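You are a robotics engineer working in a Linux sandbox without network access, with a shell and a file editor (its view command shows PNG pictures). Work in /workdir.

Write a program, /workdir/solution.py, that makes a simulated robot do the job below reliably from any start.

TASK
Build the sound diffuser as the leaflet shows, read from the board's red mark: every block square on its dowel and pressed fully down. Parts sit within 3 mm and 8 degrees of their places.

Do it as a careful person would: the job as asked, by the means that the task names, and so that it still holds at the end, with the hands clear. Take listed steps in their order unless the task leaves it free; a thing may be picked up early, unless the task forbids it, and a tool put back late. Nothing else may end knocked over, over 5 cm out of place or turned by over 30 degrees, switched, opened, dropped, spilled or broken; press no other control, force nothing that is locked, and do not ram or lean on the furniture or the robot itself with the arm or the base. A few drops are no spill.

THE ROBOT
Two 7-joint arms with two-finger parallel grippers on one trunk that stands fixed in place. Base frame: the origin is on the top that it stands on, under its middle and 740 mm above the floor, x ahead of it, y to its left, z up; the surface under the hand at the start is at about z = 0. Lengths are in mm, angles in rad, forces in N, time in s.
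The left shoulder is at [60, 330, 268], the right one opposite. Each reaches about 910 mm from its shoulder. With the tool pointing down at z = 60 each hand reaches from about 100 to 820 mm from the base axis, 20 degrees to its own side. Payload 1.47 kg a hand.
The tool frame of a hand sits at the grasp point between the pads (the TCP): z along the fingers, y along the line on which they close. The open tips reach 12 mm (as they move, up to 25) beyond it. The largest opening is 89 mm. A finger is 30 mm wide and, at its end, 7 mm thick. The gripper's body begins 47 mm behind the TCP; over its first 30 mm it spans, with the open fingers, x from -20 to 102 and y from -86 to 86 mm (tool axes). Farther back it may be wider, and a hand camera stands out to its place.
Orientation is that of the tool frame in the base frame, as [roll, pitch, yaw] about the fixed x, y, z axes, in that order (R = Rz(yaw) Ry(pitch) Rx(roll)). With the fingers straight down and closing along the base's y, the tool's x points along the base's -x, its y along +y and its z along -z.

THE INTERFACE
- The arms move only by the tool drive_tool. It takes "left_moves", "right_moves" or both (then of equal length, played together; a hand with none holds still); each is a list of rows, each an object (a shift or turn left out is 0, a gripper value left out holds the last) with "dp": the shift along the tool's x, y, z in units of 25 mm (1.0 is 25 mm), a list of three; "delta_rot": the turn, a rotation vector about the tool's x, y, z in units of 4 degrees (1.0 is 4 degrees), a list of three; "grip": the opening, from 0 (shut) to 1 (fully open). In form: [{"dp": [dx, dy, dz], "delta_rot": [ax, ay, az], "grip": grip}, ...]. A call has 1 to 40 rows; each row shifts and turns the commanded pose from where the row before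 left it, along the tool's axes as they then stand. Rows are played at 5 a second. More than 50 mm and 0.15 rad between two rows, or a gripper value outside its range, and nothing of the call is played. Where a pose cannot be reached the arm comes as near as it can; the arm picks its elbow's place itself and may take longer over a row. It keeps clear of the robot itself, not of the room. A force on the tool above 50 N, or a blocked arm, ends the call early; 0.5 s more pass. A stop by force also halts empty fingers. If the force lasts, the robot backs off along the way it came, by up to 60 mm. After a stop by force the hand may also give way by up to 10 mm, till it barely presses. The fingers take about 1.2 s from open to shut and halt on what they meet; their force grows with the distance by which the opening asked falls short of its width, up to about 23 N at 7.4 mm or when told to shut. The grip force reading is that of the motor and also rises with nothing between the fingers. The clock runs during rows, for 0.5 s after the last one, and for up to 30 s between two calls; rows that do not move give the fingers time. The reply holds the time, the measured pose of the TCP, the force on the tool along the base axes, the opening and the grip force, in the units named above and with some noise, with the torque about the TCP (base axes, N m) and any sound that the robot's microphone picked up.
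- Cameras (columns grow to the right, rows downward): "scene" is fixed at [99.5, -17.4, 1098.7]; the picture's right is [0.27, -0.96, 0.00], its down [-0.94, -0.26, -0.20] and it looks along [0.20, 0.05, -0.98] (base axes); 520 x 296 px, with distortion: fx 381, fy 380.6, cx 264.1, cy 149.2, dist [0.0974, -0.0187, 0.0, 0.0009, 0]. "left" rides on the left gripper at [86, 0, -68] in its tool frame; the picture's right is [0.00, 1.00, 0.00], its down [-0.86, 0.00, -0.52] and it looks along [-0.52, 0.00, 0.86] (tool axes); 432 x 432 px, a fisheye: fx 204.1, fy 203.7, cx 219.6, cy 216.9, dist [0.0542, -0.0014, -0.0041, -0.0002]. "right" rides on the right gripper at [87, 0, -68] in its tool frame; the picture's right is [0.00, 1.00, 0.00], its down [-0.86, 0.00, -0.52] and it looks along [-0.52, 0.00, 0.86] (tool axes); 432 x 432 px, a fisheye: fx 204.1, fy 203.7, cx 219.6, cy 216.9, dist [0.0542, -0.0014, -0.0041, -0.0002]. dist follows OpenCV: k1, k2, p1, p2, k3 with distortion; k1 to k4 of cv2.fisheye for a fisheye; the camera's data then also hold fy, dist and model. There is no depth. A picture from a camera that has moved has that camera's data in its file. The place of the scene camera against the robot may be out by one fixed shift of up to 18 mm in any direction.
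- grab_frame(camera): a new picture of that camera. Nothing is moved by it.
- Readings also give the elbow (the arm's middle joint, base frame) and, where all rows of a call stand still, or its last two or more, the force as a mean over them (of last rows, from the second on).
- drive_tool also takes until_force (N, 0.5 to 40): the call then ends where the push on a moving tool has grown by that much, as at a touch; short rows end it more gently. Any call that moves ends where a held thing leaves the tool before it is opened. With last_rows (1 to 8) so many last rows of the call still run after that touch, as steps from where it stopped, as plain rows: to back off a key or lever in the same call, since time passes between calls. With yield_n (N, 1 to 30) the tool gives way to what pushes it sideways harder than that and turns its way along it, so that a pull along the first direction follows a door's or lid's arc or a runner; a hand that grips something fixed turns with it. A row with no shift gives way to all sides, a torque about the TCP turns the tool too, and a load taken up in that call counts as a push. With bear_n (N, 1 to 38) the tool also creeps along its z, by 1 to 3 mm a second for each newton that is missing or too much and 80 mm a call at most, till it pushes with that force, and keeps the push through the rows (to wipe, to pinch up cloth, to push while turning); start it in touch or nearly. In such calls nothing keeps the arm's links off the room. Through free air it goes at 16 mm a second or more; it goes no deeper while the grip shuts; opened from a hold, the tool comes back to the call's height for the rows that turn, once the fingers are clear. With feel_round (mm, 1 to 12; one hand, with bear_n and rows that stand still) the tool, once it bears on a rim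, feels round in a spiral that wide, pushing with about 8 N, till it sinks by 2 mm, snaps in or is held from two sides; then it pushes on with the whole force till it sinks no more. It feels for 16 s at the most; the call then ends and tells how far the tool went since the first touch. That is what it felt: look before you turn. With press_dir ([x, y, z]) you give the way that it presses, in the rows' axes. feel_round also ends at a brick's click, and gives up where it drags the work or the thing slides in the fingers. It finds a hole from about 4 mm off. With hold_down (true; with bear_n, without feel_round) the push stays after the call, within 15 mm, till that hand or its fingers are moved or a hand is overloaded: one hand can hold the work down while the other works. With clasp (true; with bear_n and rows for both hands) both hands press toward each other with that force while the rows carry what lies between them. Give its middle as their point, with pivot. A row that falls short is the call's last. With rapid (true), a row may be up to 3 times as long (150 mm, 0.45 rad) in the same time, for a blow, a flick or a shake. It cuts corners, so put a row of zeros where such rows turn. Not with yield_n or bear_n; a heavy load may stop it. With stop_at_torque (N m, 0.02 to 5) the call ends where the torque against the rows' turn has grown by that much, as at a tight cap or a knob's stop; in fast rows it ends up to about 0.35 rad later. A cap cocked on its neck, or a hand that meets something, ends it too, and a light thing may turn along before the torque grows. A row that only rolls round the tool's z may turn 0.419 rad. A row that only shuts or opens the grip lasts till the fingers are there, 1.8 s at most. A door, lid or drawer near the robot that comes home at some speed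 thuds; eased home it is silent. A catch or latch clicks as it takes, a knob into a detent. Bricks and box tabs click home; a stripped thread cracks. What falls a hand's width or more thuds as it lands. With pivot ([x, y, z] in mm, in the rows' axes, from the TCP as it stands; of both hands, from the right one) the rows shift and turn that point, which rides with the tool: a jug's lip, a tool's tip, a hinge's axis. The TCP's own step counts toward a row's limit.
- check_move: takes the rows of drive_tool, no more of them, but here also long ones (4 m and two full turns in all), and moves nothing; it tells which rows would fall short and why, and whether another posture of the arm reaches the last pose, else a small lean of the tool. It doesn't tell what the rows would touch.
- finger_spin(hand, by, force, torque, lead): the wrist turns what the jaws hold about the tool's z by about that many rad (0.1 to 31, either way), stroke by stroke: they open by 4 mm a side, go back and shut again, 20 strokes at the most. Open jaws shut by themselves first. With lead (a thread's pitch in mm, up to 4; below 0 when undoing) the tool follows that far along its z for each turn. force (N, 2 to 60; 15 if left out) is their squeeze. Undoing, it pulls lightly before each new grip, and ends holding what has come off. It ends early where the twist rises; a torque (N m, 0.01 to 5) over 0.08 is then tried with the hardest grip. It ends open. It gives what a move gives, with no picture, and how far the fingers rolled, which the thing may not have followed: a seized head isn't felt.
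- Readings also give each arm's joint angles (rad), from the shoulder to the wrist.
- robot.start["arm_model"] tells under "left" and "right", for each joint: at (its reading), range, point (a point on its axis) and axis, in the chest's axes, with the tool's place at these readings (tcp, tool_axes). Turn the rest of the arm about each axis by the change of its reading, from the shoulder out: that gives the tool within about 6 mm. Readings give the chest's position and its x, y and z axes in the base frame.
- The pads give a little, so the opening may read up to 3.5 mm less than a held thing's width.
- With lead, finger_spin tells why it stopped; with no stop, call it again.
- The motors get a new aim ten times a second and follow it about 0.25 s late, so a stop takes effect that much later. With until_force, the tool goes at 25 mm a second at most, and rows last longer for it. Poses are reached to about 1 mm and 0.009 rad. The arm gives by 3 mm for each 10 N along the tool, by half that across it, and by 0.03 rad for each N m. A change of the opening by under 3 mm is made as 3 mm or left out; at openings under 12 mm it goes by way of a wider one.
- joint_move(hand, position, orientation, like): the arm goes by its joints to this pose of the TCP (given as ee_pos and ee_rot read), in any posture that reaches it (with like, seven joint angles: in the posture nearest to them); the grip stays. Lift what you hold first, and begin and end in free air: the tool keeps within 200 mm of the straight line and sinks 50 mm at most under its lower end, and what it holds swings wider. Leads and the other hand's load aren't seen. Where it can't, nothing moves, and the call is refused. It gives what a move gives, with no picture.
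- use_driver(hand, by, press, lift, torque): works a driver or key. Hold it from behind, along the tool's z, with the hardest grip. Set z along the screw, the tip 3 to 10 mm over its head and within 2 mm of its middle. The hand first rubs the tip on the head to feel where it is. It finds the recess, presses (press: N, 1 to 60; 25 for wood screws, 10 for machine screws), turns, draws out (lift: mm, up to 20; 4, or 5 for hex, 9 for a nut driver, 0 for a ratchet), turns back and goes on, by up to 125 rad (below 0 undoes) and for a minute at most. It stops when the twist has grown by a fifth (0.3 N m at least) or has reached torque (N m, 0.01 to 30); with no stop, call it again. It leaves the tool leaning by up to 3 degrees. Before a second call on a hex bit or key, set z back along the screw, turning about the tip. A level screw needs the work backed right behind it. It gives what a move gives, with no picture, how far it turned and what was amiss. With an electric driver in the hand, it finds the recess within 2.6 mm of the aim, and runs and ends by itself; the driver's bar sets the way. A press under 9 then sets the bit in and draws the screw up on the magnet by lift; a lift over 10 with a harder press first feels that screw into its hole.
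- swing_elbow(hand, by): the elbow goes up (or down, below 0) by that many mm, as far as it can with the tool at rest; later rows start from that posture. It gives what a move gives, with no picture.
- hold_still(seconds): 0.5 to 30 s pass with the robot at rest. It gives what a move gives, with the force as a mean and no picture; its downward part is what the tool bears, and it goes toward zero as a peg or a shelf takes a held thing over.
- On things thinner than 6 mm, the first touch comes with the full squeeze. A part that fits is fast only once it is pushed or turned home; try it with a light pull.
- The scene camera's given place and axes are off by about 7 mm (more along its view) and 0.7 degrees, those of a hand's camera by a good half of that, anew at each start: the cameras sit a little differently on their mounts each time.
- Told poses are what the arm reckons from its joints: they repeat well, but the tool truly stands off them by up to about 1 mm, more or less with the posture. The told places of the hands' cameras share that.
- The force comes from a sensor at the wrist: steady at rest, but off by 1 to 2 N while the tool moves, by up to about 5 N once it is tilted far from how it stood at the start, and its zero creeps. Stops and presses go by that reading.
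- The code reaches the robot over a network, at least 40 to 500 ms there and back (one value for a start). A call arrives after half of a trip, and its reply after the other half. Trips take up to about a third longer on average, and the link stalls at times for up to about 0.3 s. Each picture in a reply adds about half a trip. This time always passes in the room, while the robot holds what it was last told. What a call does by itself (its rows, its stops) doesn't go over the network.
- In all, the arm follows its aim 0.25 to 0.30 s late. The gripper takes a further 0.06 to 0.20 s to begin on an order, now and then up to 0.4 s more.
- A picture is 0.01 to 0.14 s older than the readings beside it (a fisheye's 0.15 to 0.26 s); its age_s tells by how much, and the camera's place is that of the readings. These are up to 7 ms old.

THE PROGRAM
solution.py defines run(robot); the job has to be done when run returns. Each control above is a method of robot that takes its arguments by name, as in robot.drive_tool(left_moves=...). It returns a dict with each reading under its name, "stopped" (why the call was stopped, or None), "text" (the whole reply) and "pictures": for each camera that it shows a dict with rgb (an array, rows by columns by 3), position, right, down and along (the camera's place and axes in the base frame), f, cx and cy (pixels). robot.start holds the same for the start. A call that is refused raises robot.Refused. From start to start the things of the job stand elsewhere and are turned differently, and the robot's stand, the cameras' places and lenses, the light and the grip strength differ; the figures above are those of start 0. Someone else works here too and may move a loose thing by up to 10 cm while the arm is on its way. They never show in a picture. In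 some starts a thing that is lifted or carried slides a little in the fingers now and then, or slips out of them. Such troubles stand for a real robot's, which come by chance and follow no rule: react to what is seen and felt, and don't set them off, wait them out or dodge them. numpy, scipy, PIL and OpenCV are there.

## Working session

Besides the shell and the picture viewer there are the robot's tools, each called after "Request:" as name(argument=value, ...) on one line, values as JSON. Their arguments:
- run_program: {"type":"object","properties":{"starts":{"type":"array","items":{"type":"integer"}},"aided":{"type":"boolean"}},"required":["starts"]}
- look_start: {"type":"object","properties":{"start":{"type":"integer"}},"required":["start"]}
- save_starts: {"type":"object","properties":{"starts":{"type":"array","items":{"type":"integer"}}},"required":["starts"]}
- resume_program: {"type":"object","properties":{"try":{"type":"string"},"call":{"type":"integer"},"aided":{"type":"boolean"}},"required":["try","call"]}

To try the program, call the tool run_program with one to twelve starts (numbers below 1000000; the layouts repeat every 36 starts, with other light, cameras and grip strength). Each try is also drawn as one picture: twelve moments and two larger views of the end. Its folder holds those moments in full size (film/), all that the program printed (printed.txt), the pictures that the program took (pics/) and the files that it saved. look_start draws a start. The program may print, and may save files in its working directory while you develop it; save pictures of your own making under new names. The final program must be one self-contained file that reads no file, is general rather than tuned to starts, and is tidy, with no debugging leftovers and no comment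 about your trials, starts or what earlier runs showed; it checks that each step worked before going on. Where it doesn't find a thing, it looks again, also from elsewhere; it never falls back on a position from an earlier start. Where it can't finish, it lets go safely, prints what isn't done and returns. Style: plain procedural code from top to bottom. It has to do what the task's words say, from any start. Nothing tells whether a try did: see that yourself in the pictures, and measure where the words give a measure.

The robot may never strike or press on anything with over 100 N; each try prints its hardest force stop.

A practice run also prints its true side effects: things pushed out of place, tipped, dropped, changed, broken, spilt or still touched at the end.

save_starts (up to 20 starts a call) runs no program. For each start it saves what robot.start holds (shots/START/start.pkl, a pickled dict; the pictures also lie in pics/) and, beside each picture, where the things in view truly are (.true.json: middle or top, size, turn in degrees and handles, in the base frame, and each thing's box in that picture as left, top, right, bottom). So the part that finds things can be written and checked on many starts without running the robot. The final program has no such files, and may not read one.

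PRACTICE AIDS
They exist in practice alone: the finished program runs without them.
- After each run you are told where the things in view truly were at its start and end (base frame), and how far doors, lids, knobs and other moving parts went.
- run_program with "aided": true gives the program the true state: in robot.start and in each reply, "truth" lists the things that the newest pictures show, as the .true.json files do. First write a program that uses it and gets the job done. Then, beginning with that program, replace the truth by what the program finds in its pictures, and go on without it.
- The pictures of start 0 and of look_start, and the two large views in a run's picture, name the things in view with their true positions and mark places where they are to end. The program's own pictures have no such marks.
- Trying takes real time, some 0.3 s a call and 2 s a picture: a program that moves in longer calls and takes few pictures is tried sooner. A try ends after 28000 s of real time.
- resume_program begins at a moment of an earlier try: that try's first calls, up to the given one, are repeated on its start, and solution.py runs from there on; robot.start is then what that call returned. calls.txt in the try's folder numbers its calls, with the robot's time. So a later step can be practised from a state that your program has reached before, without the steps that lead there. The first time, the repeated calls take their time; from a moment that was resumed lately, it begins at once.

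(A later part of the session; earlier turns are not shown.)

```bash
cd /workdir && cat src/p6* src/p7* src/p8*
```

```text
# ---------------------------------------------------------------- planning

OPENING = 49  # of the fingers, on the way to a block and from it
GRIP_DEPTH = 20  # less than the step between two heights, so the fingers stay over the neighbours
CARRY_HEIGHT = 148  # of the lowest point of the hand or its load
TILTS = np.radians([0, 12, -12, 25, -25, 35, -35, 45, -45, 58, -58, 70, -70])
TRUNK = [box(shift(0, 0, 42), 50, 50, 42), box(shift(-22, 0, 100), 95, 32, 17),
         box(shift(-10, 0, 110) @ turn("y", -0.265) @ shift(z=320), 26, 26, 320),
         box(shift(-140, 0, 900), 110, 130, 180),
         box(shift(60, -330, 8), 64, 64, 8), box(shift(60, 330, 8), 64, 64, 8)]


def room_boxes(back, right):
    """The table and the walls at x = back and y = right."""
    return [box(shift(*middle), 2000, 2000, 2000)
            for middle in ((0, 0, -2000), (back + 2000, 0, 0), (0, right - 2000, 0))]


def things(job):
    """All that is known to stand on the table."""
    return job["fixtures"] + ([job["board"]] if job["board"] else []) + job["blocks"]


def robot_shape(hand, q, opening):
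    return np.vstack(arm_shapes(hand, q) + [moved(tool_pose(hand, q), gripper_shape(opening))])


def load_shape(block, grip):
    """A held block as balls in the tool frame; `grip` is the tool's pose in the block's frame."""
    points = lattice((-1, 1), (-1, 1), np.linspace(-1, 1, 5)) * (block["half"] - 7)
    return moved(inv(grip), balls(points, 9))


def surroundings(job, hand, other_q, without=()):
    """What this hand has to keep clear of while the other arm has the joint angles other_q."""
    boxes = [thing for thing in things(job) if all(thing is not w for w in without)]
    if job["board"]:
        boxes += [box(job["board"]["pose"] @ shift(*d), DOWEL_RADIUS, DOWEL_RADIUS, DOWEL_LENGTH - 2) for d in DOWELS]
    other = robot_shape(OTHER[hand], other_q, OPENING)
    other = other[(other[:, 3] > 25) | (np.arange(len(other)) % 5 == 0)] + [0, 0, 0, 12]
    return {"boxes": job["room"] + boxes, "clutter": job["clutter"], "other arm": other}


def ball_gap(a, b):
    return (cdist(a[:, :3], b[:, :3]) - a[:, 3:] - b[:, 3]).min()


def gap(world, shape):
    """The least distance of a shape from its surroundings, up to 30 mm. Thick parts get a wider berth."""
    points, radii = shape[:, :3], 1.2 * shape[:, 3]
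    middle = points.mean(0)
    rough = box_distances(world["boxes"], middle[None])[:, 0] - (norm(points - middle, axis=1) + radii).max()
    near = [b for b, distance in zip(world["boxes"], rough) if distance < 30]
    gaps = [30, ball_gap(shape, world["other arm"]),
            (world["clutter"].query(points, distance_upper_bound=90)[0] - radii).min()]
    return min(gaps + ([(box_distances(near, points) - radii).min()] if near else []))


def arm_gap(world, hand, q, shape):
    """The least distance of the arm's links from their surroundings, and of the hand from its own arm."""
    links = arm_shapes(hand, q)
    far_end = np.vstack(links[5:] + [moved(tool_pose(hand, q), shape)])
    return min(gap(world, np.vstack(links[1:])), ball_gap(far_end, np.vstack(links[:3])) - 8,
               ball_gap(far_end[-len(shape):], np.vstack(links[3:5])) - 8)


def awkwardness(q):
    """Zero for an arm with its elbow and wrist in one upright plane and its joints well within their ranges."""
    near_limits = np.maximum(np.abs(q[..., [0, 6]]) - [1.5, 2.1], 0).sum(-1)
    return np.abs(q[..., 2]) + np.abs(q[..., 4]) + near_limits


def unlike_postures(hand, pose, count):
    """A few clearly different postures for this pose, the least awkward first."""
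    choice = postures(hand, pose)
    for _ in range(count):
        if len(choice):
            q = choice[awkwardness(choice).argmin()]
            choice = choice[np.abs(choice - q).max(1) > 0.35]
            yield q


def clear_posture(world, hand, pose, shape):
    if gap(world, moved(pose, shape)) > 10:
        return next((q for q in unlike_postures(hand, pose, 10) if arm_gap(world, hand, q, shape) > 8), None)


def plan_descent(world, hand, pose, load):
    """How the open hand can come straight down to this pose: the cost and the postures above it, or None."""
    shape = gripper_shape(OPENING)
    loaded = np.vstack([shape, load])
    rises = [max(40, CARRY_HEIGHT - (put(pose, s[:, :3])[:, 2] - s[:, 3]).min()) for s in (shape, loaded)]
    room = 30
    for rise in (0, 20, 45, 80, *rises):
        room = min(room, gap(world, moved(shift(z=rise) @ pose, shape)))
        if room < 2:
            return None
    levels = [postures(hand, shift(z=rise) @ pose) for rise in (rises[0] / 2, *rises)]
    if not all(len(level) for level in levels):
        return None
    for q in unlike_postures(hand, pose, 14):
        path = [q]
        for level in levels:
            path.append(level[(norm(level - path[-1], axis=1) + 0.4 * awkwardness(level)).argmin()])
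        if np.abs(np.diff(path, axis=0)).max() < 0.7 and all(arm_gap(world, hand, p, loaded) > 3 for p in path):
            cost = awkwardness(np.array(path)).max() + max(0, 12 - room) ** 2 / 25
            return {"cost": cost, "empty": path[2], "loaded": path[3]}


def grips(block):
    """The tool's poses in the block's frame for taking it by its top, each with its cost."""
    for tilt, quarter in itertools.product(TILTS, range(4)):
        depth = GRIP_DEPTH - 10 * np.cos(tilt) - 15 * abs(np.sin(tilt))
        pose = pointing_down(0, 0, block["half"][2] - depth, quarter * np.pi / 2) @ turn("y", tilt)
        yield 7 * abs(tilt), pose @ shift(z=10 - tip_reach(WIDTH))


def plan_setting_down(world, hand, block, grip, goals):
    """The best way to bring a gripped block to one of the goals, which are pairs of a dowel and a pose."""
    options = []
    for dowel, pose in goals:
        descent = plan_descent(world, hand, pose @ grip, load_shape(block, grip))
        if descent:
            options.append(dict(descent, dowel=dowel, goal=pose))
        if len(options) >= 4:
            break
    return options


def plan_move(job, block, goals, limit=np.inf, without=()):
    """The cheapest way, under the limit, to take the block and bring it to one of the goals, or None."""
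    best = None
    worlds = {hand: surroundings(job, hand, job["rest"][OTHER[hand]], [block, *without]) for hand in HANDS}
    for (number, (cost, grip)), hand in itertools.product(enumerate(grips(block)), HANDS):
        cost += 0.3 * (hand != job["busy"]) + 6 * block.get("failed", []).count((hand, number))
        pick = cost < limit and plan_descent(worlds[hand], hand, block["pose"] @ grip, load_shape(block, grip))
        if not pick or cost + pick["cost"] >= limit:
            continue
        for place in plan_setting_down(worlds[hand], hand, block, grip, goals):
            total = cost + pick["cost"] + awkwardness(place["loaded"])
            total += 0.15 * np.abs(place["loaded"] - pick["loaded"]).max()
            if total < limit:
                limit, best = total, {"cost": total, "hand": hand, "block": block, "grip": grip,
                                      "name": (hand, number), "pick": pick, "place": place}
    return best


def seat(job, block, dowel):
    return job["board"]["pose"] @ shift(*DOWELS[dowel]) @ shift(z=block["half"][2])


def free_dowels(job, colour):
    taken = [block["dowel"] for block in job["blocks"]]
    return [k for k, wanted in enumerate(job["pattern"]) if wanted == colour and k not in taken]


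def dowel_goals(job, block):
    return [(dowel, seat(job, block, dowel) @ turn("z", quarter * np.pi / 2))
            for dowel in free_dowels(job, block["colour"]) for quarter in range(4)]


def rest_posture(job, hand):
    """A posture that is out of the other arm's way."""
    world = surroundings(job, hand, joints(job, OTHER[hand]))
    for angle in (-0.8, -0.4, 0):
        pose = shift(60, -330) @ turn("z", angle) @ pointing_down(300, 0, 380, 0)
        q = clear_posture(world, hand, MIRROR[hand] @ pose @ MIRROR[hand], gripper_shape(OPENING))
        if q is not None:
            return q
    return joints(job, hand)


def joints(job, hand):
    return np.array(job["reading"][hand + "_joint angles"])


def clearance(world, hand, q, shape):
    return min(gap(world, moved(tool_pose(hand, q), shape)) - 5, arm_gap(world, hand, q, shape))


def sweep_is_clear(world, hand, start, end, shape):
    """Whether the joint move is free; one that begins within the margins may come no closer."""
    least = np.clip(clearance(world, hand, start, shape) - 1, -15, 0)
    count = int(np.abs((end - start) * [3, 3, 2, 2, 1, 1, 0.7]).max() / 0.15) + 3
    return all(clearance(world, hand, q, shape) > least for q in np.linspace(start, end, count)[1:-1])


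def legs(hand, start, end):
    """Splits a joint move till the tool keeps near to the straight line in each part."""
    way = np.array([tool_pose(hand, q)[:3, 3] for q in np.linspace(start, end, 9)])
    strays = norm(way - np.linspace(way[0], way[-1], 9), axis=1).max()
    if strays < 140 and way[:, 2].min() > way[[0, -1], 2].min() - 30:
        return [end]
    return legs(hand, start, (start + end) / 2) + legs(hand, (start + end) / 2, end)


def plan_route(world, hand, start, end, shape):
    """Postures that lead from start to end through free air, or None."""
    if sweep_is_clear(world, hand, start, end, shape):
        return legs(hand, start, end)
    chance = np.random.default_rng(0)
    from_start, to_end = [], []
    for k in range(150):
        via = start + chance.uniform(0, 1, 7) * (end - start) + chance.normal(0, 0.1 + k / 300, 7)
        via = np.clip(via - [0, 0.25, 0, 0.1, 0, 0, 0], JOINT_LOW, JOINT_HIGH)
        if tool_pose(hand, via)[0, 3] < 0 or clearance(world, hand, via, shape) < 10:
            continue
        if sweep_is_clear(world, hand, start, via, shape):
            from_start.append(via)
        if sweep_is_clear(world, hand, end, via, shape):
            to_end.append(via)
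        for a, b in itertools.product(from_start[::-1], to_end[::-1]):
            if (a is via or b is via) and sweep_is_clear(world, hand, a, b, shape):
                return legs(hand, start, a) + ([] if a is b else legs(hand, a, b)) + legs(hand, b, end)


# ---------------------------------------------------------------- moving and looking
# A step that doesn't work raises a RuntimeError; the main loop then frees the hand and looks afresh.

def require(condition, trouble):
    if not condition:
        raise RuntimeError(trouble)


def hand_pose(job, hand):
    return told_pose(job["reading"], hand)


def drive(job, hand, rows, **options):
    job["reading"] = job["robot"].drive_tool(**{hand + "_moves": rows}, **options)
    job["snaps"] += "snap" in (job["reading"].get("heard") or "")


def set_opening(job, hand, opening):
    if abs(job["reading"][hand + "_opening"] - opening) > 2:
        drive(job, hand, [{"grip": opening / 88.7}])


def rows_between(start, end, step):
    way, spin = end[:3, 3] - start[:3, 3], rotvec(inv(start) @ end)
    count = int(max(norm(way) / step, norm(spin) / 0.05)) + 1
    axes = [(start @ twist([0, 0, 0, *spin * k / count]))[:3, :3] for k in range(count)]
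    return [{"dp": (way @ a / count / 25).tolist(), "delta_rot": (spin / count / np.radians(4)).tolist()}
            for a in axes]


def move(job, hand, goals, **options):
    """Moves the tool in straight lines through the goal poses. Tells whether nothing stopped it."""
    lag = inv(hand_pose(job, hand)) @ job["aim"][hand]
    aims = [job["aim"][hand]] + [goal @ lag for goal in goals]
    rows = [row for a, b in zip(aims, aims[1:]) for row in rows_between(a, b, 10 if options else 20)]
    drive(job, hand, rows, **options)
    job["aim"][hand] = hand_pose(job, hand) if job["reading"]["stopped"] else aims[-1]
    #: dbg("move", hand, goals[-1][:3, 3], "err", hand_pose(job, hand)[:3, 3] - goals[-1][:3, 3], np.degrees(rotvec(hand_pose(job, hand) @ inv(goals[-1]))), "F", job["reading"][hand + "_contact_force"], bool(job["reading"]["stopped"]))
    return not job["reading"]["stopped"]


def bear_down(job, hand, force, **options):
    """Pushes straight down with this force."""
    down = -hand_pose(job, hand)[2, :3]
    #: before = hand_pose(job, hand)
    drive(job, hand, [{"dp": [0, 0, 0]}] * 8, bear_n=force, press_dir=down.tolist(), **options)
    job["aim"][hand] = hand_pose(job, hand)
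    #: dbg("bear", force, (inv(before) @ hand_pose(job, hand))[:3, 3], "F", job["reading"][hand + "_contact_force"], job["reading"][hand + "_wrist_torque"])


def hand_shape(job, hand):
    """The gripper and its load as balls in the tool frame."""
    shape = gripper_shape(job["reading"][hand + "_opening"])
    if job["held"] and hand == job["busy"]:
        return np.vstack([shape, load_shape(job["held"], job["grip"])])
    return shape


def rise(job, hand):
    """Lifts the hand straight up till it and its load are over everything on the table."""
    shape = moved(hand_pose(job, hand), hand_shape(job, hand))
    way = CARRY_HEIGHT - (shape[:, 2] - shape[:, 3]).min()
    return way < 3 or move(job, hand, [shift(z=z) @ hand_pose(job, hand) for z in (min(8, way / 2), way)])


def travel(job, hand, q):
    """Brings the arm to these joint angles through free air."""
    if np.abs(q - joints(job, hand)).max() < 0.05:
        return
    world = surroundings(job, hand, joints(job, OTHER[hand]), [job["held"]])
    route = plan_route(world, hand, joints(job, hand), q, hand_shape(job, hand))
    require(route, f"there is no free way for the {hand} arm")
    for via in route:
        pose = tool_pose(hand, via)
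        angles = Rotation.from_matrix(pose[:3, :3]).as_euler("xyz")
        job["reading"] = job["robot"].joint_move(hand=hand, position=pose[:3, 3].tolist(),
                                                 orientation=angles.tolist(), like=via.tolist())
        job["aim"][hand] = hand_pose(job, hand) if job["reading"]["stopped"] else pose
        #: dbg("travel", hand, pose[:3, 3], via, "dq", np.abs(joints(job, hand) - via).max(), job["reading"]["stopped"])
        require(not job["reading"]["stopped"], f"the {hand} arm stopped on its way: {job['reading']['stopped']}")


def take_turn(job, hand):
    """Moves the other arm out of this hand's way."""
    travel(job, OTHER[hand], job["rest"][OTHER[hand]])
    job["busy"] = hand


def look(job, hand):
    """A new picture from this hand's camera, taken once the arm has settled."""
    job["reading"] = job["robot"].hold_still(seconds=0.5)
    picture = job["robot"].grab_frame(camera=hand)["pictures"][hand]
    body = [link for h in HANDS for link in arm_shapes(h, joints(job, h))]
    body += [moved(hand_pose(job, h), gripper_shape(job["reading"][h + "_opening"])) for h in HANDS]
    return make_view(job["cameras"][hand], picture, hand_pose(job, hand), np.vstack(body))


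def look_from(job, hand, pose):
    """A list with the picture from this pose of the tool; it is empty if the arm has no room there."""
    world = surroundings(job, hand, job["rest"][OTHER[hand]])
    q = clear_posture(world, hand, pose, hand_shape(job, hand))
    if q is None:
        return []
    take_turn(job, hand)
    travel(job, hand, q)
    return [look(job, hand)]


# ---------------------------------------------------------------- taking stock

STATIONS = [(320, -340, -135), (440, -330, -60), (440, -170, 60), (260, -110, 150), (380, -280, 150)]
SURE = 0.14  # the certainty from which a block counts as seen


def placed(job):
    return [block for block in job["blocks"] if block["dowel"] is not None]


def assembly(job):
    """The board and the blocks on it as one thing."""
    board, edges = job["board"], [job["board"]["edges"]]
    for block in placed(job):
        edges.append(block["edges"].copy())
        edges[-1][:, 0] += DOWELS[block["dowel"]] + [0, 0, block["half"][2]]
    return dict(board, edges=np.vstack(edges))


def put_board(job, pose):
    """Notes a new pose of the board, which takes its blocks along."""
    change = pose @ inv(job["board"]["pose"])
    for thing in [job["board"]] + placed(job):
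        thing["pose"] = change @ thing["pose"]


def fit_board(job, views, reaches):
    for reach in reaches:
        whole = assembly(job)
        fit([whole], views, job["blocks"], ON_TABLE, [reach])
        put_board(job, whole["pose"])
    return support(assembly(job), views, job["blocks"])[0]


def note_walls(job, views):
    """Puts the walls where the table is seen to end. Returns the y of the right one."""
    back, right = table_ends(views)
    arm = robot_shape("right", joints(job, "right"), OPENING)
    back, right = max(back - 5, (arm[:, 0] + arm[:, 3]).max()), min(right + 5, (arm[:, 1] - arm[:, 3]).min())
    job["room"] = room_boxes(back, right)
    job["rest"] = {hand: rest_posture(job, hand) for hand in HANDS}
    #: dbg("WALLS", back, right)
    return right


def look_round(job):
    """Pictures of the whole table from both hands."""
    views = []
    for hand in (job["busy"], OTHER[job["busy"]]):
        for x, y, yaw in STATIONS[::1 if joints(job, hand)[6] > 0 else -1]:
            views += look_from(job, hand, MIRROR[hand] @ pointing_down(x, y, 320, np.radians(yaw)) @ MIRROR[hand])
    right = note_walls(job, views)
    if right < -700:
        for x, y, yaw in ((420, right + 340, -80), (250, right + 300, -150)):
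            views += look_from(job, "right", pointing_down(x, y, 320, np.radians(yaw)))
        note_walls(job, views)
    return views


def take_stock(job):
    views = look_round(job)
    cameras = list(job["cameras"].values())
    job["blocks"] = placed(job)
    if not job["board"] or fit_board(job, views, (3, 2)) < 0.5:
        board = find_by_mark(views, new_board(), [])
        require(board, "the board isn't to be seen")
        job["board"] = job["board"] or board
        put_board(job, board["pose"])
    if not job["pattern"]:
        known = [job["board"]] + find_standing(views, "teal", [job["board"]], 5)
        fit(known, views, known, ON_TABLE, (8, 8, 5, 3, 2), cameras)
    leaflet = find_by_mark(views, new_leaflet(), placed(job))
    require(leaflet, "the leaflet isn't to be seen")
    job["fixtures"] = TRUNK + [box(leaflet["pose"] @ shift(z=-90), 212, 152, 90)]
    for colour in HEIGHTS:
        count = 5 - sum(block["colour"] == colour for block in job["blocks"])
        job["blocks"] += [b for b in find_standing(views, colour, things(job), count) if b["certainty"] > SURE]
    if not job["pattern"]:
        known = [job["board"]] + job["blocks"]
        fit(known, views, known, ON_TABLE, (3, 2, 1.5, 1.5), cameras)
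        job["pattern"] = read_pattern(views, leaflet, known)
        require(job["pattern"], "the leaflet can't be read")
    ground = TABLE.reshape(-1, 3)
    ground = ground[(ground[:, 0] > 0) & (norm(ground - job["board"]["pose"][:3, 3], axis=1) < 700)]
    job["clutter"] = KDTree(find_clutter(views, things(job), ground[box_distances(job["room"][1:], ground).min(0) > 15]))
    #: dbg_stock(job, views)
```

```bash
cd /workdir && cat src/p9* dev/tail.py dev/build.py dev/rp.py dev/ed.py dev/d.sh dev/ld.py
```

```text
# ---------------------------------------------------------------- handling a block

TOUCH, FEEL, PRESSES = 4, 11, (29, 37)  # forces, in N


def holds_block(job, hand):
    return abs(job["reading"][hand + "_opening"] - WIDTH + 1) < 3


def pick_up(job, plan):
    hand, block = plan["hand"], plan["block"]
    take_turn(job, hand)
    set_opening(job, hand, OPENING)
    travel(job, hand, plan["pick"]["empty"])
    for height in (GRIP_DEPTH + 10, 0):
        views = [look(job, hand)]
        #: before = block["pose"].copy()
        fit([block], views, things(job), ON_TABLE, (4, 3, 2, 1.5))
        #: dbg("refit", block["colour"], block["pose"][:2, 3], "d", block["pose"][:2, 3] - before[:2, 3], np.degrees(yaw_of(inv(before) @ block["pose"])), "cert", certainty(block, views, things(job)), support(block, views, things(job)), "true", dbg_true(block, hand_pose(job, hand)))
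        #: dbg_others(job, views[0])
        require(certainty(block, views, things(job)) > SURE, f"the {block['colour']} block isn't where it was")
        require(move(job, hand, [shift(z=height) @ block["pose"] @ plan["grip"]], until_force=TOUCH),
                "the hand met something on its way down")
    set_opening(job, hand, 0)
    #: dbg("closed", job["reading"][hand + "_opening"], job["reading"][hand + "_contact_force"])
    require(holds_block(job, hand), f"the fingers missed the {block['colour']} block")
    x, _, z = (inv(block["pose"] @ plan["grip"]) @ hand_pose(job, hand))[:3, 3]
    job.update(held=block, grip=plan["grip"] @ shift(x, 0, z))
    require(rise(job, hand) and holds_block(job, hand), f"the {block['colour']} block didn't come up")


def measure_grip(job, view):
    """Finds how the held block sits in the fingers."""
    block = dict(job["held"], pose=inv(job["grip"]))
    views = [dict(view, tool=np.eye(4), open=np.ones_like(view["open"]))]
    fit([block], views, [], np.array([3, 1, 0.5, 0.003, 0.03, 0.01]), (4, 3, 2, 1.5))
    #: dbg("grip", "d", block["pose"][:3, 3] - inv(job["grip"])[:3, 3], np.degrees(rotvec(block["pose"] @ job["grip"])), "cert", certainty(block, views, []), support(block, views, []))
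    job["grip"] = inv(block["pose"])
    job["held"]["pose"] = view["tool"] @ block["pose"]


def way_in(job, dowel):
    """Shifts from a block's seat that lead down past its neighbours' upper edges with a little room."""
    away = {DOWEL_LENGTH: np.zeros(2)}
    for block in placed(job):
        step, height = (DOWELS[dowel] - DOWELS[block["dowel"]])[:2] / 38, HEIGHTS[block["colour"]]
        if norm(step) < 1.5:
            away[height] = away.get(height, 0) + step / norm(step) ** 2
    return [shift(*0.7 * np.clip(away[height], -1, 1), height + over)
            for height in sorted(away, reverse=True) for over in (5, -3)] + [shift(z=-6)]


def sight(job, hand):
    """Measures the held block and the board in one picture."""
    view = look(job, hand)
    measure_grip(job, view)
    #: board = job["board"]; before = board["pose"].copy()
    share = fit_board(job, [view], (4, 3, 2, 1.5))
    #: dbg("board d", board["pose"][:2, 3] - before[:2, 3], np.degrees(yaw_of(inv(before) @ board["pose"])), share, "true block", dbg_true(job["held"], view["tool"]), "board", dbg_true(board, view["tool"]))
    require(share > 0.4, "the board isn't where it was")


def thread_on(job, hand, goal, way):
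    """Lowers the held block along the way to its goal on the board, feeling round wherever it rests on a rim.

    Tells whether it got down onto its dowel.
    """
    board = job["board"]["pose"]
    move(job, hand, [board @ step @ goal @ job["grip"] for step in way], until_force=TOUCH)
    for _ in range(5):
        require(holds_block(job, hand), f"the {job['held']['colour']} block slipped from the fingers")
        #: dbg("INSERT", job["held"]["colour"], _, "off", (inv(board @ goal @ job["grip"]) @ hand_pose(job, hand))[:3, 3], [s[2, 3] - 5 for s in way[:-1:2]])
        if (inv(board @ goal) @ hand_pose(job, hand) @ inv(job["grip"]))[2, 3] < 5:
            return True
        bear_down(job, hand, FEEL, feel_round=4)
    return False


def press_home(job, hand, block):
    """Presses on the middle of the block's top with shut fingers till it is heard to snap home."""
    pose, snaps = hand_pose(job, hand), job["snaps"]
    tips = put(pose, lattice((-14, 0, 14), [0], [tip_reach(0)]))
    way = block["pose"][:3, 3] + [0, 0, block["half"][2] + 5] - tips[tips[:, 2] < tips[:, 2].min() + 2].mean(0)
    over = shift(*way) @ pose
    move(job, hand, [shift(z=way[2]) @ pose, over])
    set_opening(job, hand, 0)
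    for force in PRESSES:
        if job["snaps"] == snaps:
            bear_down(job, hand, force)


def set_on_dowel(job, hand, place):
    block, board = job["held"], job["board"]
    goal = inv(board["pose"]) @ place["goal"]
    way = way_in(job, place["dowel"])
    travel(job, hand, place["loaded"])
    sight(job, hand)
    job["snaps"] = 0
    for _ in range(3):
        above = board["pose"] @ shift(z=3) @ way[0] @ goal @ job["grip"]
        require(move(job, hand, [above], until_force=2 * TOUCH), "the hand met something over the board")
        sight(job, hand)
        if thread_on(job, hand, goal, way):
            break
    else:
        raise RuntimeError(f"the {block['colour']} block doesn't go onto its dowel")
    set_opening(job, hand, OPENING)
    block.update(dowel=place["dowel"], pose=board["pose"] @ goal)
    job["held"] = None
    if not job["snaps"]:
        press_home(job, hand, block)
    rise(job, hand)
    views = [look(job, hand)]
    fit_board(job, views, (3, 2, 1.5))
    seen = dict(block)
    others = [b for b in job["blocks"] if b is not block]
    fit([seen], views, others, ON_TABLE, (3, 2, 1.5))
    #: dbg("SEATED", block["colour"], "snaps", job["snaps"], seen["pose"][:3, 3] - block["pose"][:3, 3], np.degrees(yaw_of(inv(block["pose"]) @ seen["pose"])), certainty(seen, views, others), support(seen, views, others), "true", dbg_true(block, np.eye(4)))


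def choose_move(job):
    colour = next(colour for colour in HEIGHTS if free_dowels(job, colour))
    best = None
    for block in job["blocks"]:
        if block["colour"] == colour and block["dowel"] is None:
            best = plan_move(job, block, dowel_goals(job, block), best["cost"] if best else np.inf) or best
    require(best, f"no {colour} block can be taken")
    #: dbg("PLAN", colour, best["block"]["pose"][:3, 3], best["name"], best["cost"], best["place"]["dowel"])
    return best


def run(robot):
    job = {"robot": robot, "reading": robot.start, "busy": "right", "held": None, "grip": None,
           "aim": {hand: told_pose(robot.start, hand) for hand in HANDS},
           "cameras": {hand: {"mount": MOUNT, "zoom": 1.0} for hand in HANDS},
           "snaps": 0, "fixtures": TRUNK, "clutter": KDTree(np.zeros((0, 3))),
           "board": None, "blocks": [], "pattern": None}
    note_walls(job, [look(job, hand) for hand in HANDS])
    #: DEV["job"] = job
    for _ in range(4):
        try:
            if job["held"] and holds_block(job, job["busy"]):
                break
            job["held"] = None
            set_opening(job, job["busy"], OPENING)
            rise(job, job["busy"])
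            take_stock(job)
            while len(placed(job)) < len(DOWELS):
                plan = choose_move(job)
                pick_up(job, plan)
                set_on_dowel(job, plan["hand"], plan["place"])
            break
        except (RuntimeError, robot.Refused) as trouble:
            print("Setback:", trouble)
    print("placed", len(placed(job)))


# ======================= development only
import pickle, time, builtins, types, traceback
np.set_printoptions(precision=2, suppress=True, linewidth=250)
DEV = {"truth": [], "n": 0, "pics": 0, "out": None, "clock": 0}
def fmt(a):
    if isinstance(a, (float, np.floating)): return "%.2f" % a
    if isinstance(a, (tuple, list)): return "(" + " ".join(fmt(x) for x in a) + ")"
    if isinstance(a, np.ndarray) and a.ndim == 1: return "[" + " ".join("%.2f" % x for x in a) + "]"
    return str(a)
def dbg(*a):
    DEV["out"].write("%d p%d %.0fs " % (DEV["n"], DEV["pics"], DEV["clock"]) + " ".join(fmt(x) for x in a) + "\n"); DEV["out"].flush()
def print(*a):
    dbg("PRINT", *a); builtins.print(("[%d] " % DEV["n"] + " ".join(str(x) for x in a))[:130])
def dbg_true(thing, frame):
    name = "dowel board" if "mark" in thing else thing["colour"] + " block"
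    T = [t for t in DEV["truth"] if t["name"] == name]
    if not T: return None
    t = min(T, key=lambda t: norm(t["centre"] - thing["pose"][:3, 3]))
    d = thing["pose"][:3, 3] - t["centre"]
    return d @ frame[:3, :3] if norm(d) < 25 else None
def dbg_stock(job, views):
    dbg("STOCK", len(views), "board", job["board"]["pose"][:2, 3], np.degrees(yaw_of(job["board"]["pose"])), "placed", len(placed(job)), "blocks", len(job["blocks"]), "clutter", job["clutter"].n)
    dbg("   ", [(b["colour"], int(b["pose"][0, 3]), int(b["pose"][1, 3]), b.get("certainty")) for b in job["blocks"] if b["dowel"] is None])
    for h in HANDS:
        c = job["cameras"][h]; dbg("    cam", h, (inv(MOUNT) @ c["mount"])[:3, 3], np.degrees(rotvec(inv(MOUNT) @ c["mount"])), c["zoom"] * 100)
def dbg_others(job, view):
    out = []
    for b in job["blocks"]:
        if b["dowel"] is None:
            s, n = support(b, [view], things(job))
            if n > 20: out.append("%s%d:%d/%d" % (b["colour"][:2], norm(b["pose"][:3, 3] - camera_pose(view)[:3, 3]), 100 * s, n))
    dbg("others", *out)
def recorder(robot):
    f = open("calls.pkl", "wb")
    def keep(name, kw, r):
        r2 = r
        if isinstance(r, dict):
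            r2 = dict(r, pictures={c: dict(p, rgb=cv2.imencode(".png", p["rgb"])[1]) for c, p in (r.get("pictures") or {}).items()})
        pickle.dump((name, kw, r2), f); f.flush()
    def wrap_call(name):
        def call(**kw):
            DEV["n"] += 1
            try: r = getattr(robot, name)(**kw)
            except robot.Refused as e:
                keep(name, kw, str(e)); dbg("REFUSED", name, e); raise
            keep(name, kw, r); DEV["clock"] = r.get("clock", DEV["clock"])
            if name == "grab_frame": DEV["truth"] = r.get("truth") or []; DEV["pics"] += 1
            extra = [l for l in r["text"].split("\n") if l and not l.startswith(("left", "right", "chest", "clock"))]
            if extra and name != "grab_frame" and name != "hold_still": dbg("  text:", " | ".join(extra)[:300])
            return r
        return call
    keep("start", {}, robot.start)
    return types.SimpleNamespace(start=robot.start, Refused=robot.Refused, **{n: wrap_call(n) for n in ("drive_tool", "joint_move", "grab_frame", "hold_still", "check_move", "swing_elbow")})
real_run = run
def run(robot):
    DEV["out"] = open("dbg.txt", "w"); t0 = time.time()
    try: real_run(recorder(robot))
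    except Exception: dbg(traceback.format_exc()); raise
    builtins.print("clock %.0f real %.0f" % (DEV["clock"], time.time() - t0))
import glob,re,sys
def text(dev):
    s=''.join(open(f).read() for f in sorted(glob.glob('/workdir/src/p?_*.py')))
    if dev: return re.sub(r'(?m)^(\s*)#: ',r'\1',s)+open('/workdir/dev/tail.py').read()
    return re.sub(r'(?m)^ *#: .*\n','',s)
if __name__=='__main__':
    s=text(sys.argv[1]=='dev'); compile(s,'solution.py','exec'); open('/workdir/solution.py','w').write(s); print(len(s.split('\n')),'lines')
"""replay helpers: exec(SRC) gives the dev build; replay(dir, stop) runs it against the log"""
from ld import *
import build, cv2, numpy as np, types
def calls(d):
    d=glob.glob('/workdir/runs/'+d+'*')[0] if not os.path.isdir(d) else d
    out=[]; f=open(d+'/calls.pkl','rb')
    while True:
        try: n,kw,r=pickle.load(f)
        except EOFError: return out
        if isinstance(r,dict):
            for p in r['pictures'].values(): p['rgb']=cv2.imdecode(p['rgb'],1)
        out.append((n,kw,r))
class Refused(Exception): pass
class End(BaseException): pass
def fake(C,stop=None):
    k=[0]
    def mk(name):
        def call(**kw):
            k[0]+=1
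            if k[0]>=len(C) or (stop and k[0]>stop): raise End('end')
            n,kw0,r=C[k[0]]
            if n!=name: raise End('diverged at %d: %s vs logged %s'%(k[0],name,n))
            if isinstance(r,str): raise Refused(r)
            return r
        return call
    return types.SimpleNamespace(start=C[0][2],Refused=Refused,**{n:mk(n) for n in ("drive_tool","joint_move","grab_frame","hold_still","check_move","swing_elbow")})
SRC=build.text(True)+DRAW+'''
def replay(d,stop=None):
    os.makedirs('/tmp/rp',exist_ok=True); os.chdir('/tmp/rp'); C=calls(d); DEV.update(n=0,pics=0)
    try: run(fake(C,stop))
    except End as e: builtins.print(e)
    return DEV['job'],C
def view_at(C,k,cams):
    r=[c[2] for c in C[:k] if isinstance(c[2],dict) and 'left_ee_pos' in c[2]][-1]; h=C[k][1]['camera']
    v=make_view(cams[h],C[k][2]['pictures'][h],told_pose(r,h),body_of(r)); v.update(hand=h,truth=C[k][2].get('truth'),reading=r,k=k); return v
P=builtins.print
'''
import glob
def path(n): return glob.glob(f'/workdir/src/p{n}_*.py')[0] if isinstance(n,int) else n
def sub(n,old,new):
    s=open(path(n)).read(); assert s.count(old)==1,(s.count(old),old); open(path(n),'w').write(s.replace(old,new))
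def between(n,a,b,new):
    s=open(path(n)).read(); i=s.index(a); j=s.index(b,i+1) if b else len(s); open(path(n),'w').write(s[:i]+new+s[j:])
#!/bin/bash
# d.sh run from to [width]
awk -v a=$2 -v b=$3 '$1>=a && $1<=b' /workdir/runs/$1*/dbg.txt | grep -v " others \|  cam \|WALLS" | sed 's/; the commanded pose.*//; s/the force on the tool changed by as much as was asked/touch/' | cut -c1-${4:-175}
import pickle,glob,time,json,os,sys
def load(*parts):
    return ''.join(open(glob.glob(f'/workdir/src/p{p}_*.py')[0]).read() for p in parts)
def logs():
    out={}
    for f in sorted(glob.glob('/workdir/runs/00[89]_*/log.pkl')+glob.glob('/workdir/runs/01[01]_*/log.pkl')):
        out[int(f.split('start')[1].split('/')[0])]=f
    return dict(sorted(out.items()))
def true_things(s,log=()):
    T=[]
    L=[t for c in ['scene','left','right'] for t in json.load(open(f'/workdir/shots/{s%36}/pics/000_{c}.true.json'))['things']]+[t for l in log for t in (l[3] or [])]
    for t in L:
        if not any(u['name']==t['name'] and abs(u['centre'][0]-t['centre'][0])+abs(u['centre'][1]-t['centre'][1])<5 for u in T): T.append(t)
    return T
DRAW='''
np.set_printoptions(precision=2,suppress=True,linewidth=200)
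def body_of(r):
    return np.vstack([s for h in HANDS for s in arm_shapes(h,r[h+'_joint angles'])+[moved(told_pose(r,h),gripper_shape(r[h+'_opening']))]])
def views_of(log):
    cams={h:dict(mount=MOUNT,zoom=1.) for h in HANDS}
    return cams,[make_view(cams[h],p,told_pose(r,h),body_of(r)) for h,p,r,*_ in log]
def draw(v,things,k=2):
    im=v['lens']['rgb'][...,::-1].copy(); im[...,0][v['open']<.5]=160
    im=cv2.resize(im,None,fx=k,fy=k,interpolation=cv2.INTER_CUBIC)
    for t in things:
        P,n,o,c=measure_edges(v,t,things,2)
        for u,oo,cc in zip((project(v,P)+.5)*k-.5,o,c):
            cv2.circle(im,(int(u[0]*8),int(u[1]*8)),5,(0,255,0) if abs(oo)<1 and cc>4 else (255,0,255),-1,cv2.LINE_AA,3)
    return im
def tile(ims,cols,name='a'):
    ims=list(ims)
    while len(ims)%cols: ims.append(ims[0]*0)
    cv2.imwrite('/workdir/v/%s.png'%name,np.vstack([np.hstack(ims[i:i+cols]) for i in range(0,len(ims),cols)]))
'''
```

View /workdir/start0/pics/000_scene.png

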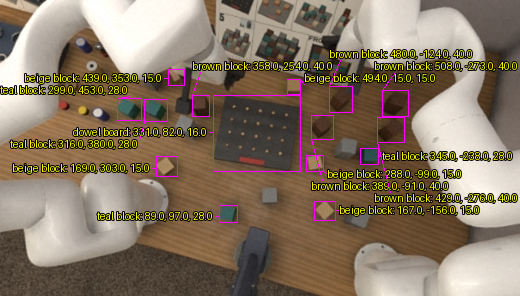

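```bash
cd /workdir && cp -r src /tmp/src_bak_a && ls runs/013_start38 && grep -n "PLAN\|SEATED\|PRINT\|left the" runs/013_start38/dbg.txt | cut -c1-200; cat dev/e4.py
```

```text
calls.pkl
calls.txt
dbg.txt
film
film.png
pics
printed.txt
solution.py
24:45 p14 76s PLAN beige [162.70 -103.47 15.00] (right 0) 0.10 1
51:70 p19 130s SEATED beige snaps 1 [-0.38 0.01 0.00] -0.44 0.50 (1.00 54) true [1.16 0.41 0.00]
52:70 p19 130s PLAN beige [411.09 -300.47 15.00] (right 0) 0.13 7
76:95 p24 178s SEATED beige snaps 1 [0.06 -0.20 0.00] -0.24 0.54 (0.98 54) true [0.89 0.38 0.00]
77:95 p24 178s PLAN beige [389.52 253.19 15.00] (right 1) 0.24 10
101:120 p29 227s SEATED beige snaps 1 [0.14 -0.22 0.00] 0.22 0.48 (0.87 54) true [1.55 0.60 0.00]
102:120 p29 227s PLAN beige [484.87 -140.50 15.00] (right 1) 0.27 12
129:146 p34 283s SEATED beige snaps 1 [-0.26 -0.75 0.00] -0.04 0.57 (0.96 54) true [1.54 1.06 0.00]
130:146 p34 283s PLAN beige [196.96 -246.57 15.00] (right 11) 4.26 18
157:173 p39 339s SEATED beige snaps 0 [-0.46 -0.43 0.00] 0.32 0.48 (0.98 54) true [0.60 0.34 -1.00]
158:173 p39 339s PLAN teal [194.77 -38.68 27.50] (right 1) 0.08 2
182:198 p44 386s SEATED teal snaps 1 [0.16 0.11 0.00] 0.45 0.50 (0.89 64) true [1.58 -0.26 -0.50]
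183:198 p44 386s PLAN teal [270.16 54.55 27.50] (right 0) 0.11 4
207:223 p49 433s SEATED teal snaps 1 [-0.24 0.03 0.00] -0.21 0.51 (0.91 64) true [1.30 -0.33 -0.50]
208:223 p49 433s PLAN teal [274.97 171.79 27.50] (right 1) 0.12 9
232:248 p54 482s SEATED teal snaps 1 [0.01 -0.15 0.00] -0.31 0.30 (0.75 64) true [1.34 0.27 -0.50]
233:248 p54 482s PLAN teal [393.38 136.91 27.50] (right 1) 2.04 15
259:274 p59 537s SEATED teal snaps 0 [-0.02 -0.70 0.00] 0.23 0.36 (0.82 57) true [1.50 0.30 -1.50]
260:274 p59 537s PLAN teal [200.82 -449.53 27.50] (right 8) 3.22 17
286:299 p64 603s SEATED teal snaps 1 [-0.17 0.08 0.00] 1.26 0.00 (0.32 44) true None
287:299 p64 603s PLAN brown [336.40 -317.47 40.00] (right 0) 0.09 3
301:312 p67 627s PRINT Setback: the board isn't where it was
302:312 p67 627s PRINT placed 10

def real_run(robot):
    import re
    job = {"robot": robot, "reading": robot.start, "busy": "right", "held": None, "grip": None,
           "aim": {hand: told_pose(robot.start, hand) for hand in HANDS}, "cameras": {hand: {"mount": MOUNT, "zoom": 1.0} for hand in HANDS},
           "snaps": 0, "fixtures": TRUNK, "clutter": KDTree(np.zeros((0, 3))), "board": None, "blocks": [], "pattern": None}
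    note_walls(job, [look(job, hand) for hand in HANDS]); out=[]
    def probe(h,A,ang,tag):
        now=hand_pose(job,h); u=turn('z',ang)[:3,0]
        first=[{'dp':((A[:3,3]-now[:3,3])@now[:3,:3]/25).tolist(),'delta_rot':(rotvec(inv(now)@A)/np.radians(4)).tolist()}]
        t=robot.check_move(**{h+'_moves':first+[{'dp':(-3*u@A[:3,:3]/25).tolist()}]*39})['text']
        m=re.search(r'\(row (\d+): ([^;]*)',t); k=int(m[1])-1 if m else 40
        out.append((h,shift(*-3*k*u)@A,job['reading'][h+'_opening'],m and m[2],k,tag)); return '%d%s'%(175-3*k,'' if m and 'body' in m[2] else '?')
    for h,ang,tilts in (('right',0.5,(-30,-45,-65)),('left',1.0,(0,-25))):
        take_turn(job,h); y0=ang if h=='right' else ang-np.pi
        pose=lambda z,yaw,tilt: shift(60,-330)@turn('z',ang)@shift(175)@turn('z',-ang)@pointing_down(0,0,z,y0+np.radians(yaw))@turn('y',np.radians(tilt))
        travel(job,h,clear_posture(surroundings(job,h,job['rest'][OTHER[h]]),h,pose(175,0,tilts[0]),gripper_shape(49)))
        for op in (49,0):
            set_opening(job,h,op)
            for tilt in tilts[:3 if op else 1]:
                for yaw in (0,20,40):
                    dbg('RES',h,op,tilt,yaw,[probe(h,pose(z,yaw,tilt),ang,(z,yaw,tilt)) for z in (22,45,70,95,130,175)])
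    pickle.dump(out,open('pr.pkl','wb'))
```

```bash
cd /workdir && dev/d.sh 013_start38 274 312 200
```

```text
274 p59 537s SEATED teal snaps 0 [-0.02 -0.70 0.00] 0.23 0.36 (0.82 57) true [1.50 0.30 -1.50]
274 p59 537s PLAN teal [200.82 -449.53 27.50] (right 8) 3.22 17
276 p59 542s travel right [203.43 -448.13 173.50] [-0.07 -1.03 -0.36 2.89 -0.45 1.43 -0.62] dq 0.01 None
278 p60 543s refit teal [199.86 -449.36] d [-0.96 0.17] -0.22 cert 0.44 (0.98 52) true [0.68 0.72 0.37]
279 p60 548s move right [202.48 -447.96 91.86] err [-0.18 0.46 -0.06] [0.04 0.12 0.15] F (-0.20 0.10 -0.30) False
281 p61 550s refit teal [199.30 -449.99] d [-0.56 -0.63] 0.34 cert 0.14 (1.00 33) true [-0.09 1.01 0.53]
282 p61 553s move right [201.91 -448.58 61.86] err [0.19 0.08 0.24] [-0.14 -0.17 -0.30] F (-0.10 0.00 -0.10) False
283 p61 554s closed 36.80 (-0.20 0.10 0.30)
284 p61 557s move right [202.10 -448.50 212.16] err [-0.40 -0.10 0.24] [0.00 -0.00 0.06] F (-0.30 0.20 -0.90) False
285 p61 560s travel right [334.71 -216.16 211.86] [0.37 -0.41 -0.02 2.46 0.06 1.29 0.32] dq 0.02 None
287 p62 562s grip d [-0.11 0.36 -0.26] [0.00 0.29 0.04] cert 0.52 (0.97 64)
287 p62 562s board d [-0.37 0.57] 0.02 0.83 true block [0.54 0.91 0.02] board [2.01 -0.49 5.19]
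288 p62 568s move right [334.44 -215.57 120.81] err [0.56 0.57 -0.01] [0.08 0.03 0.08] F (-0.20 0.00 -0.50) False
290 p63 569s grip d [0.28 -0.06 -0.28] [0.01 0.08 0.02] cert 0.42 (0.97 64)
290 p63 569s board d [-0.35 0.23] -0.02 0.79 true block [0.75 0.38 -0.89] board [1.71 -0.70 5.26]
291 p63 573s   text: stopped in row 6 (right hand): touch
291 p63 573s move right [334.13 -215.05 76.59] err [-0.43 -0.45 15.41] [-0.09 -0.16 -0.00] F (1.50 -1.70 -1.90) True
291 p63 573s INSERT teal 0 off [-2.44 0.45 -9.10] (30.00 11.00)
292 p63 591s   text: the right tool went since the first touch: [-5.4, -6.2, -1.8]
292 p63 591s bear 11 [-2.84 6.15 10.24] F (8.00 3.60 6.30) (0.12 -0.38 -0.03)
292 p63 591s INSERT teal 1 off [-5.26 6.61 1.14] (30.00 11.00)
294 p63 594s move right [322.01 -216.23 107.60] err [-6.81 -2.57 -5.90] [-0.62 1.55 0.02] F (-0.20 -0.20 -0.50) False
296 p63 599s   text: heard: snap
296 p63 599s bear 29 [6.20 0.81 13.76] F (-2.00 -4.20 19.80) (-0.22 -0.01 -0.04)
297 p63 601s move right [318.30 -219.40 175.38] err [-2.50 0.10 -7.98] [-0.33 0.63 0.13] F (0.10 0.00 -8.40) False
299 p64 603s SEATED teal snaps 1 [-0.17 0.08 0.00] 1.26 0.00 (0.32 44) true None
299 p64 603s PLAN brown [336.40 -317.47 40.00] (right 0) 0.09 3
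300 p64 606s   text: heard: thud
301 p64 608s travel right [336.40 -317.47 170.87] [0.05 -0.63 -0.00 2.77 -0.00 1.01 -0.85] dq 0.01 None
303 p65 610s refit brown [336.32 -318.05] d [-0.08 -0.58] 0.15 cert 0.38 (0.89 76) true [0.00 1.69 0.00]
304 p65 614s move right [336.32 -318.05 114.27] err [-0.42 -0.15 -0.57] [0.03 -0.14 -0.20] F (-0.20 -0.10 -0.20) False
306 p66 615s refit brown [336.38 -318.35] d [0.06 -0.29] -0.27 cert 0.33 (0.78 76) true [-0.19 1.92 0.00]
307 p66 618s move right [336.38 -318.35 84.27] err [-0.18 0.35 -0.27] [-0.01 0.27 0.07] F (0.00 -0.10 -0.30) False
308 p66 620s closed 36.80 (-0.30 -0.20 -0.20)
309 p66 623s move right [336.20 -318.10 234.27] err [0.20 0.70 0.63] [0.00 0.00 0.06] F (-0.30 0.10 -1.00) False
310 p66 625s travel right [406.37 -63.58 234.27] [0.66 -0.11 -0.00 2.14 -0.00 1.11 -0.91] dq 0.01 None
312 p67 627s grip d [-0.04 0.57 -0.23] [-0.02 0.96 0.05] cert 0.33 (0.87 76)
312 p67 627s board d [-0.11 -1.05] 0.97 0.21 true block [-0.93 1.05 -0.43] board None
312 p67 627s PRINT Setback: the board isn't where it was
312 p67 627s PRINT placed 10
```

```bash
cd /workdir && for s in 36 37 39 40 41; do echo == $s; grep "PRINT\|REFUSED\|left the" runs/013_start$s/dbg.txt | cut -c1-220; done; grep -h "  text:" runs/01*/dbg.txt | sed 's/^[0-9]* p[0-9]* [0-9]*s//; s/[-0-9.]\+/N/g' | sort | uniq -c | sort -rn | cut -c1-330
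```

```text
== 36
69 p19 116s PRINT Setback: the beige block isn't where it was
184 p46 312s PRINT Setback: the fingers missed the beige block
226 p58 377s PRINT Setback: the fingers missed the beige block
268 p70 442s PRINT Setback: the fingers missed the beige block
268 p70 442s PRINT placed 4
== 37
169 p38 352s   text: heard: snap | stopped in row 1 (left hand): the held thing left the tool; the commanded pose is now the measured one
185 p42 380s PRINT Setback: the board isn't where it was
185 p42 380s PRINT placed 5
== 39
69 p19 110s PRINT Setback: the beige block isn't where it was
390 p87 631s PRINT Setback: the board isn't where it was
390 p87 631s PRINT placed 12
== 40
44 p14 74s PRINT Setback: the beige block isn't where it was
89 p26 146s PRINT Setback: the beige block isn't where it was
130 p38 218s PRINT Setback: the beige block isn't where it was
175 p50 295s PRINT Setback: the beige block isn't where it was
175 p50 295s PRINT placed 0
== 41
113 p29 171s PRINT Setback: no beige block can be taken
156 p41 224s PRINT Setback: no beige block can be taken
203 p53 282s PRINT Setback: no beige block can be taken
245 p65 336s PRINT Setback: no beige block can be taken
245 p65 336s PRINT placed 3
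    101    text: every row is in reach
     58    text: stopped in row N (right hand): the force on the tool changed by as much as was asked; the commanded pose now lies on the row's line, as far along as the tool got
     34    text: stopped in row N (left hand): the force on the tool changed by as much as was asked; the commanded pose now lies on the row's line, as far along as the tool got
     29    text: heard: snap
     10    text: the left tool went since the first touch: [N, N, N] | stopped in row N (left hand): it sank and bears again, or is held from two sides; the commanded pose is now the measured one
      6    text: the right tool went since the first touch: [N, N, N] | stopped in row N (right hand): it sank and bears again, or is held from two sides; the commanded pose is now the measured one
      4    text: heard: snap | stopped in row N (right hand): the force on the tool changed by as much as was asked; the commanded pose now lies on the row's line, as far along as the tool got
      2    text: the left tool went since the first touch: [N, N, N]
      1    text: the right tool went since the first touch: [N, N, N] | heard: snap | stopped in row N (right hand): it sank and bears again, or is held from two sides; the commanded pose is now the measured one
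      1    text: the right tool went since the first touch: [N, N, N]
      1    text: stopped in row N (left hand): the held thing left the tool; the commanded pose is now the measured one
      1    text: heard: thud
      1    text: heard: snap | stopped in row N (left hand): the held thing left the tool; the commanded pose is now the measured one
```

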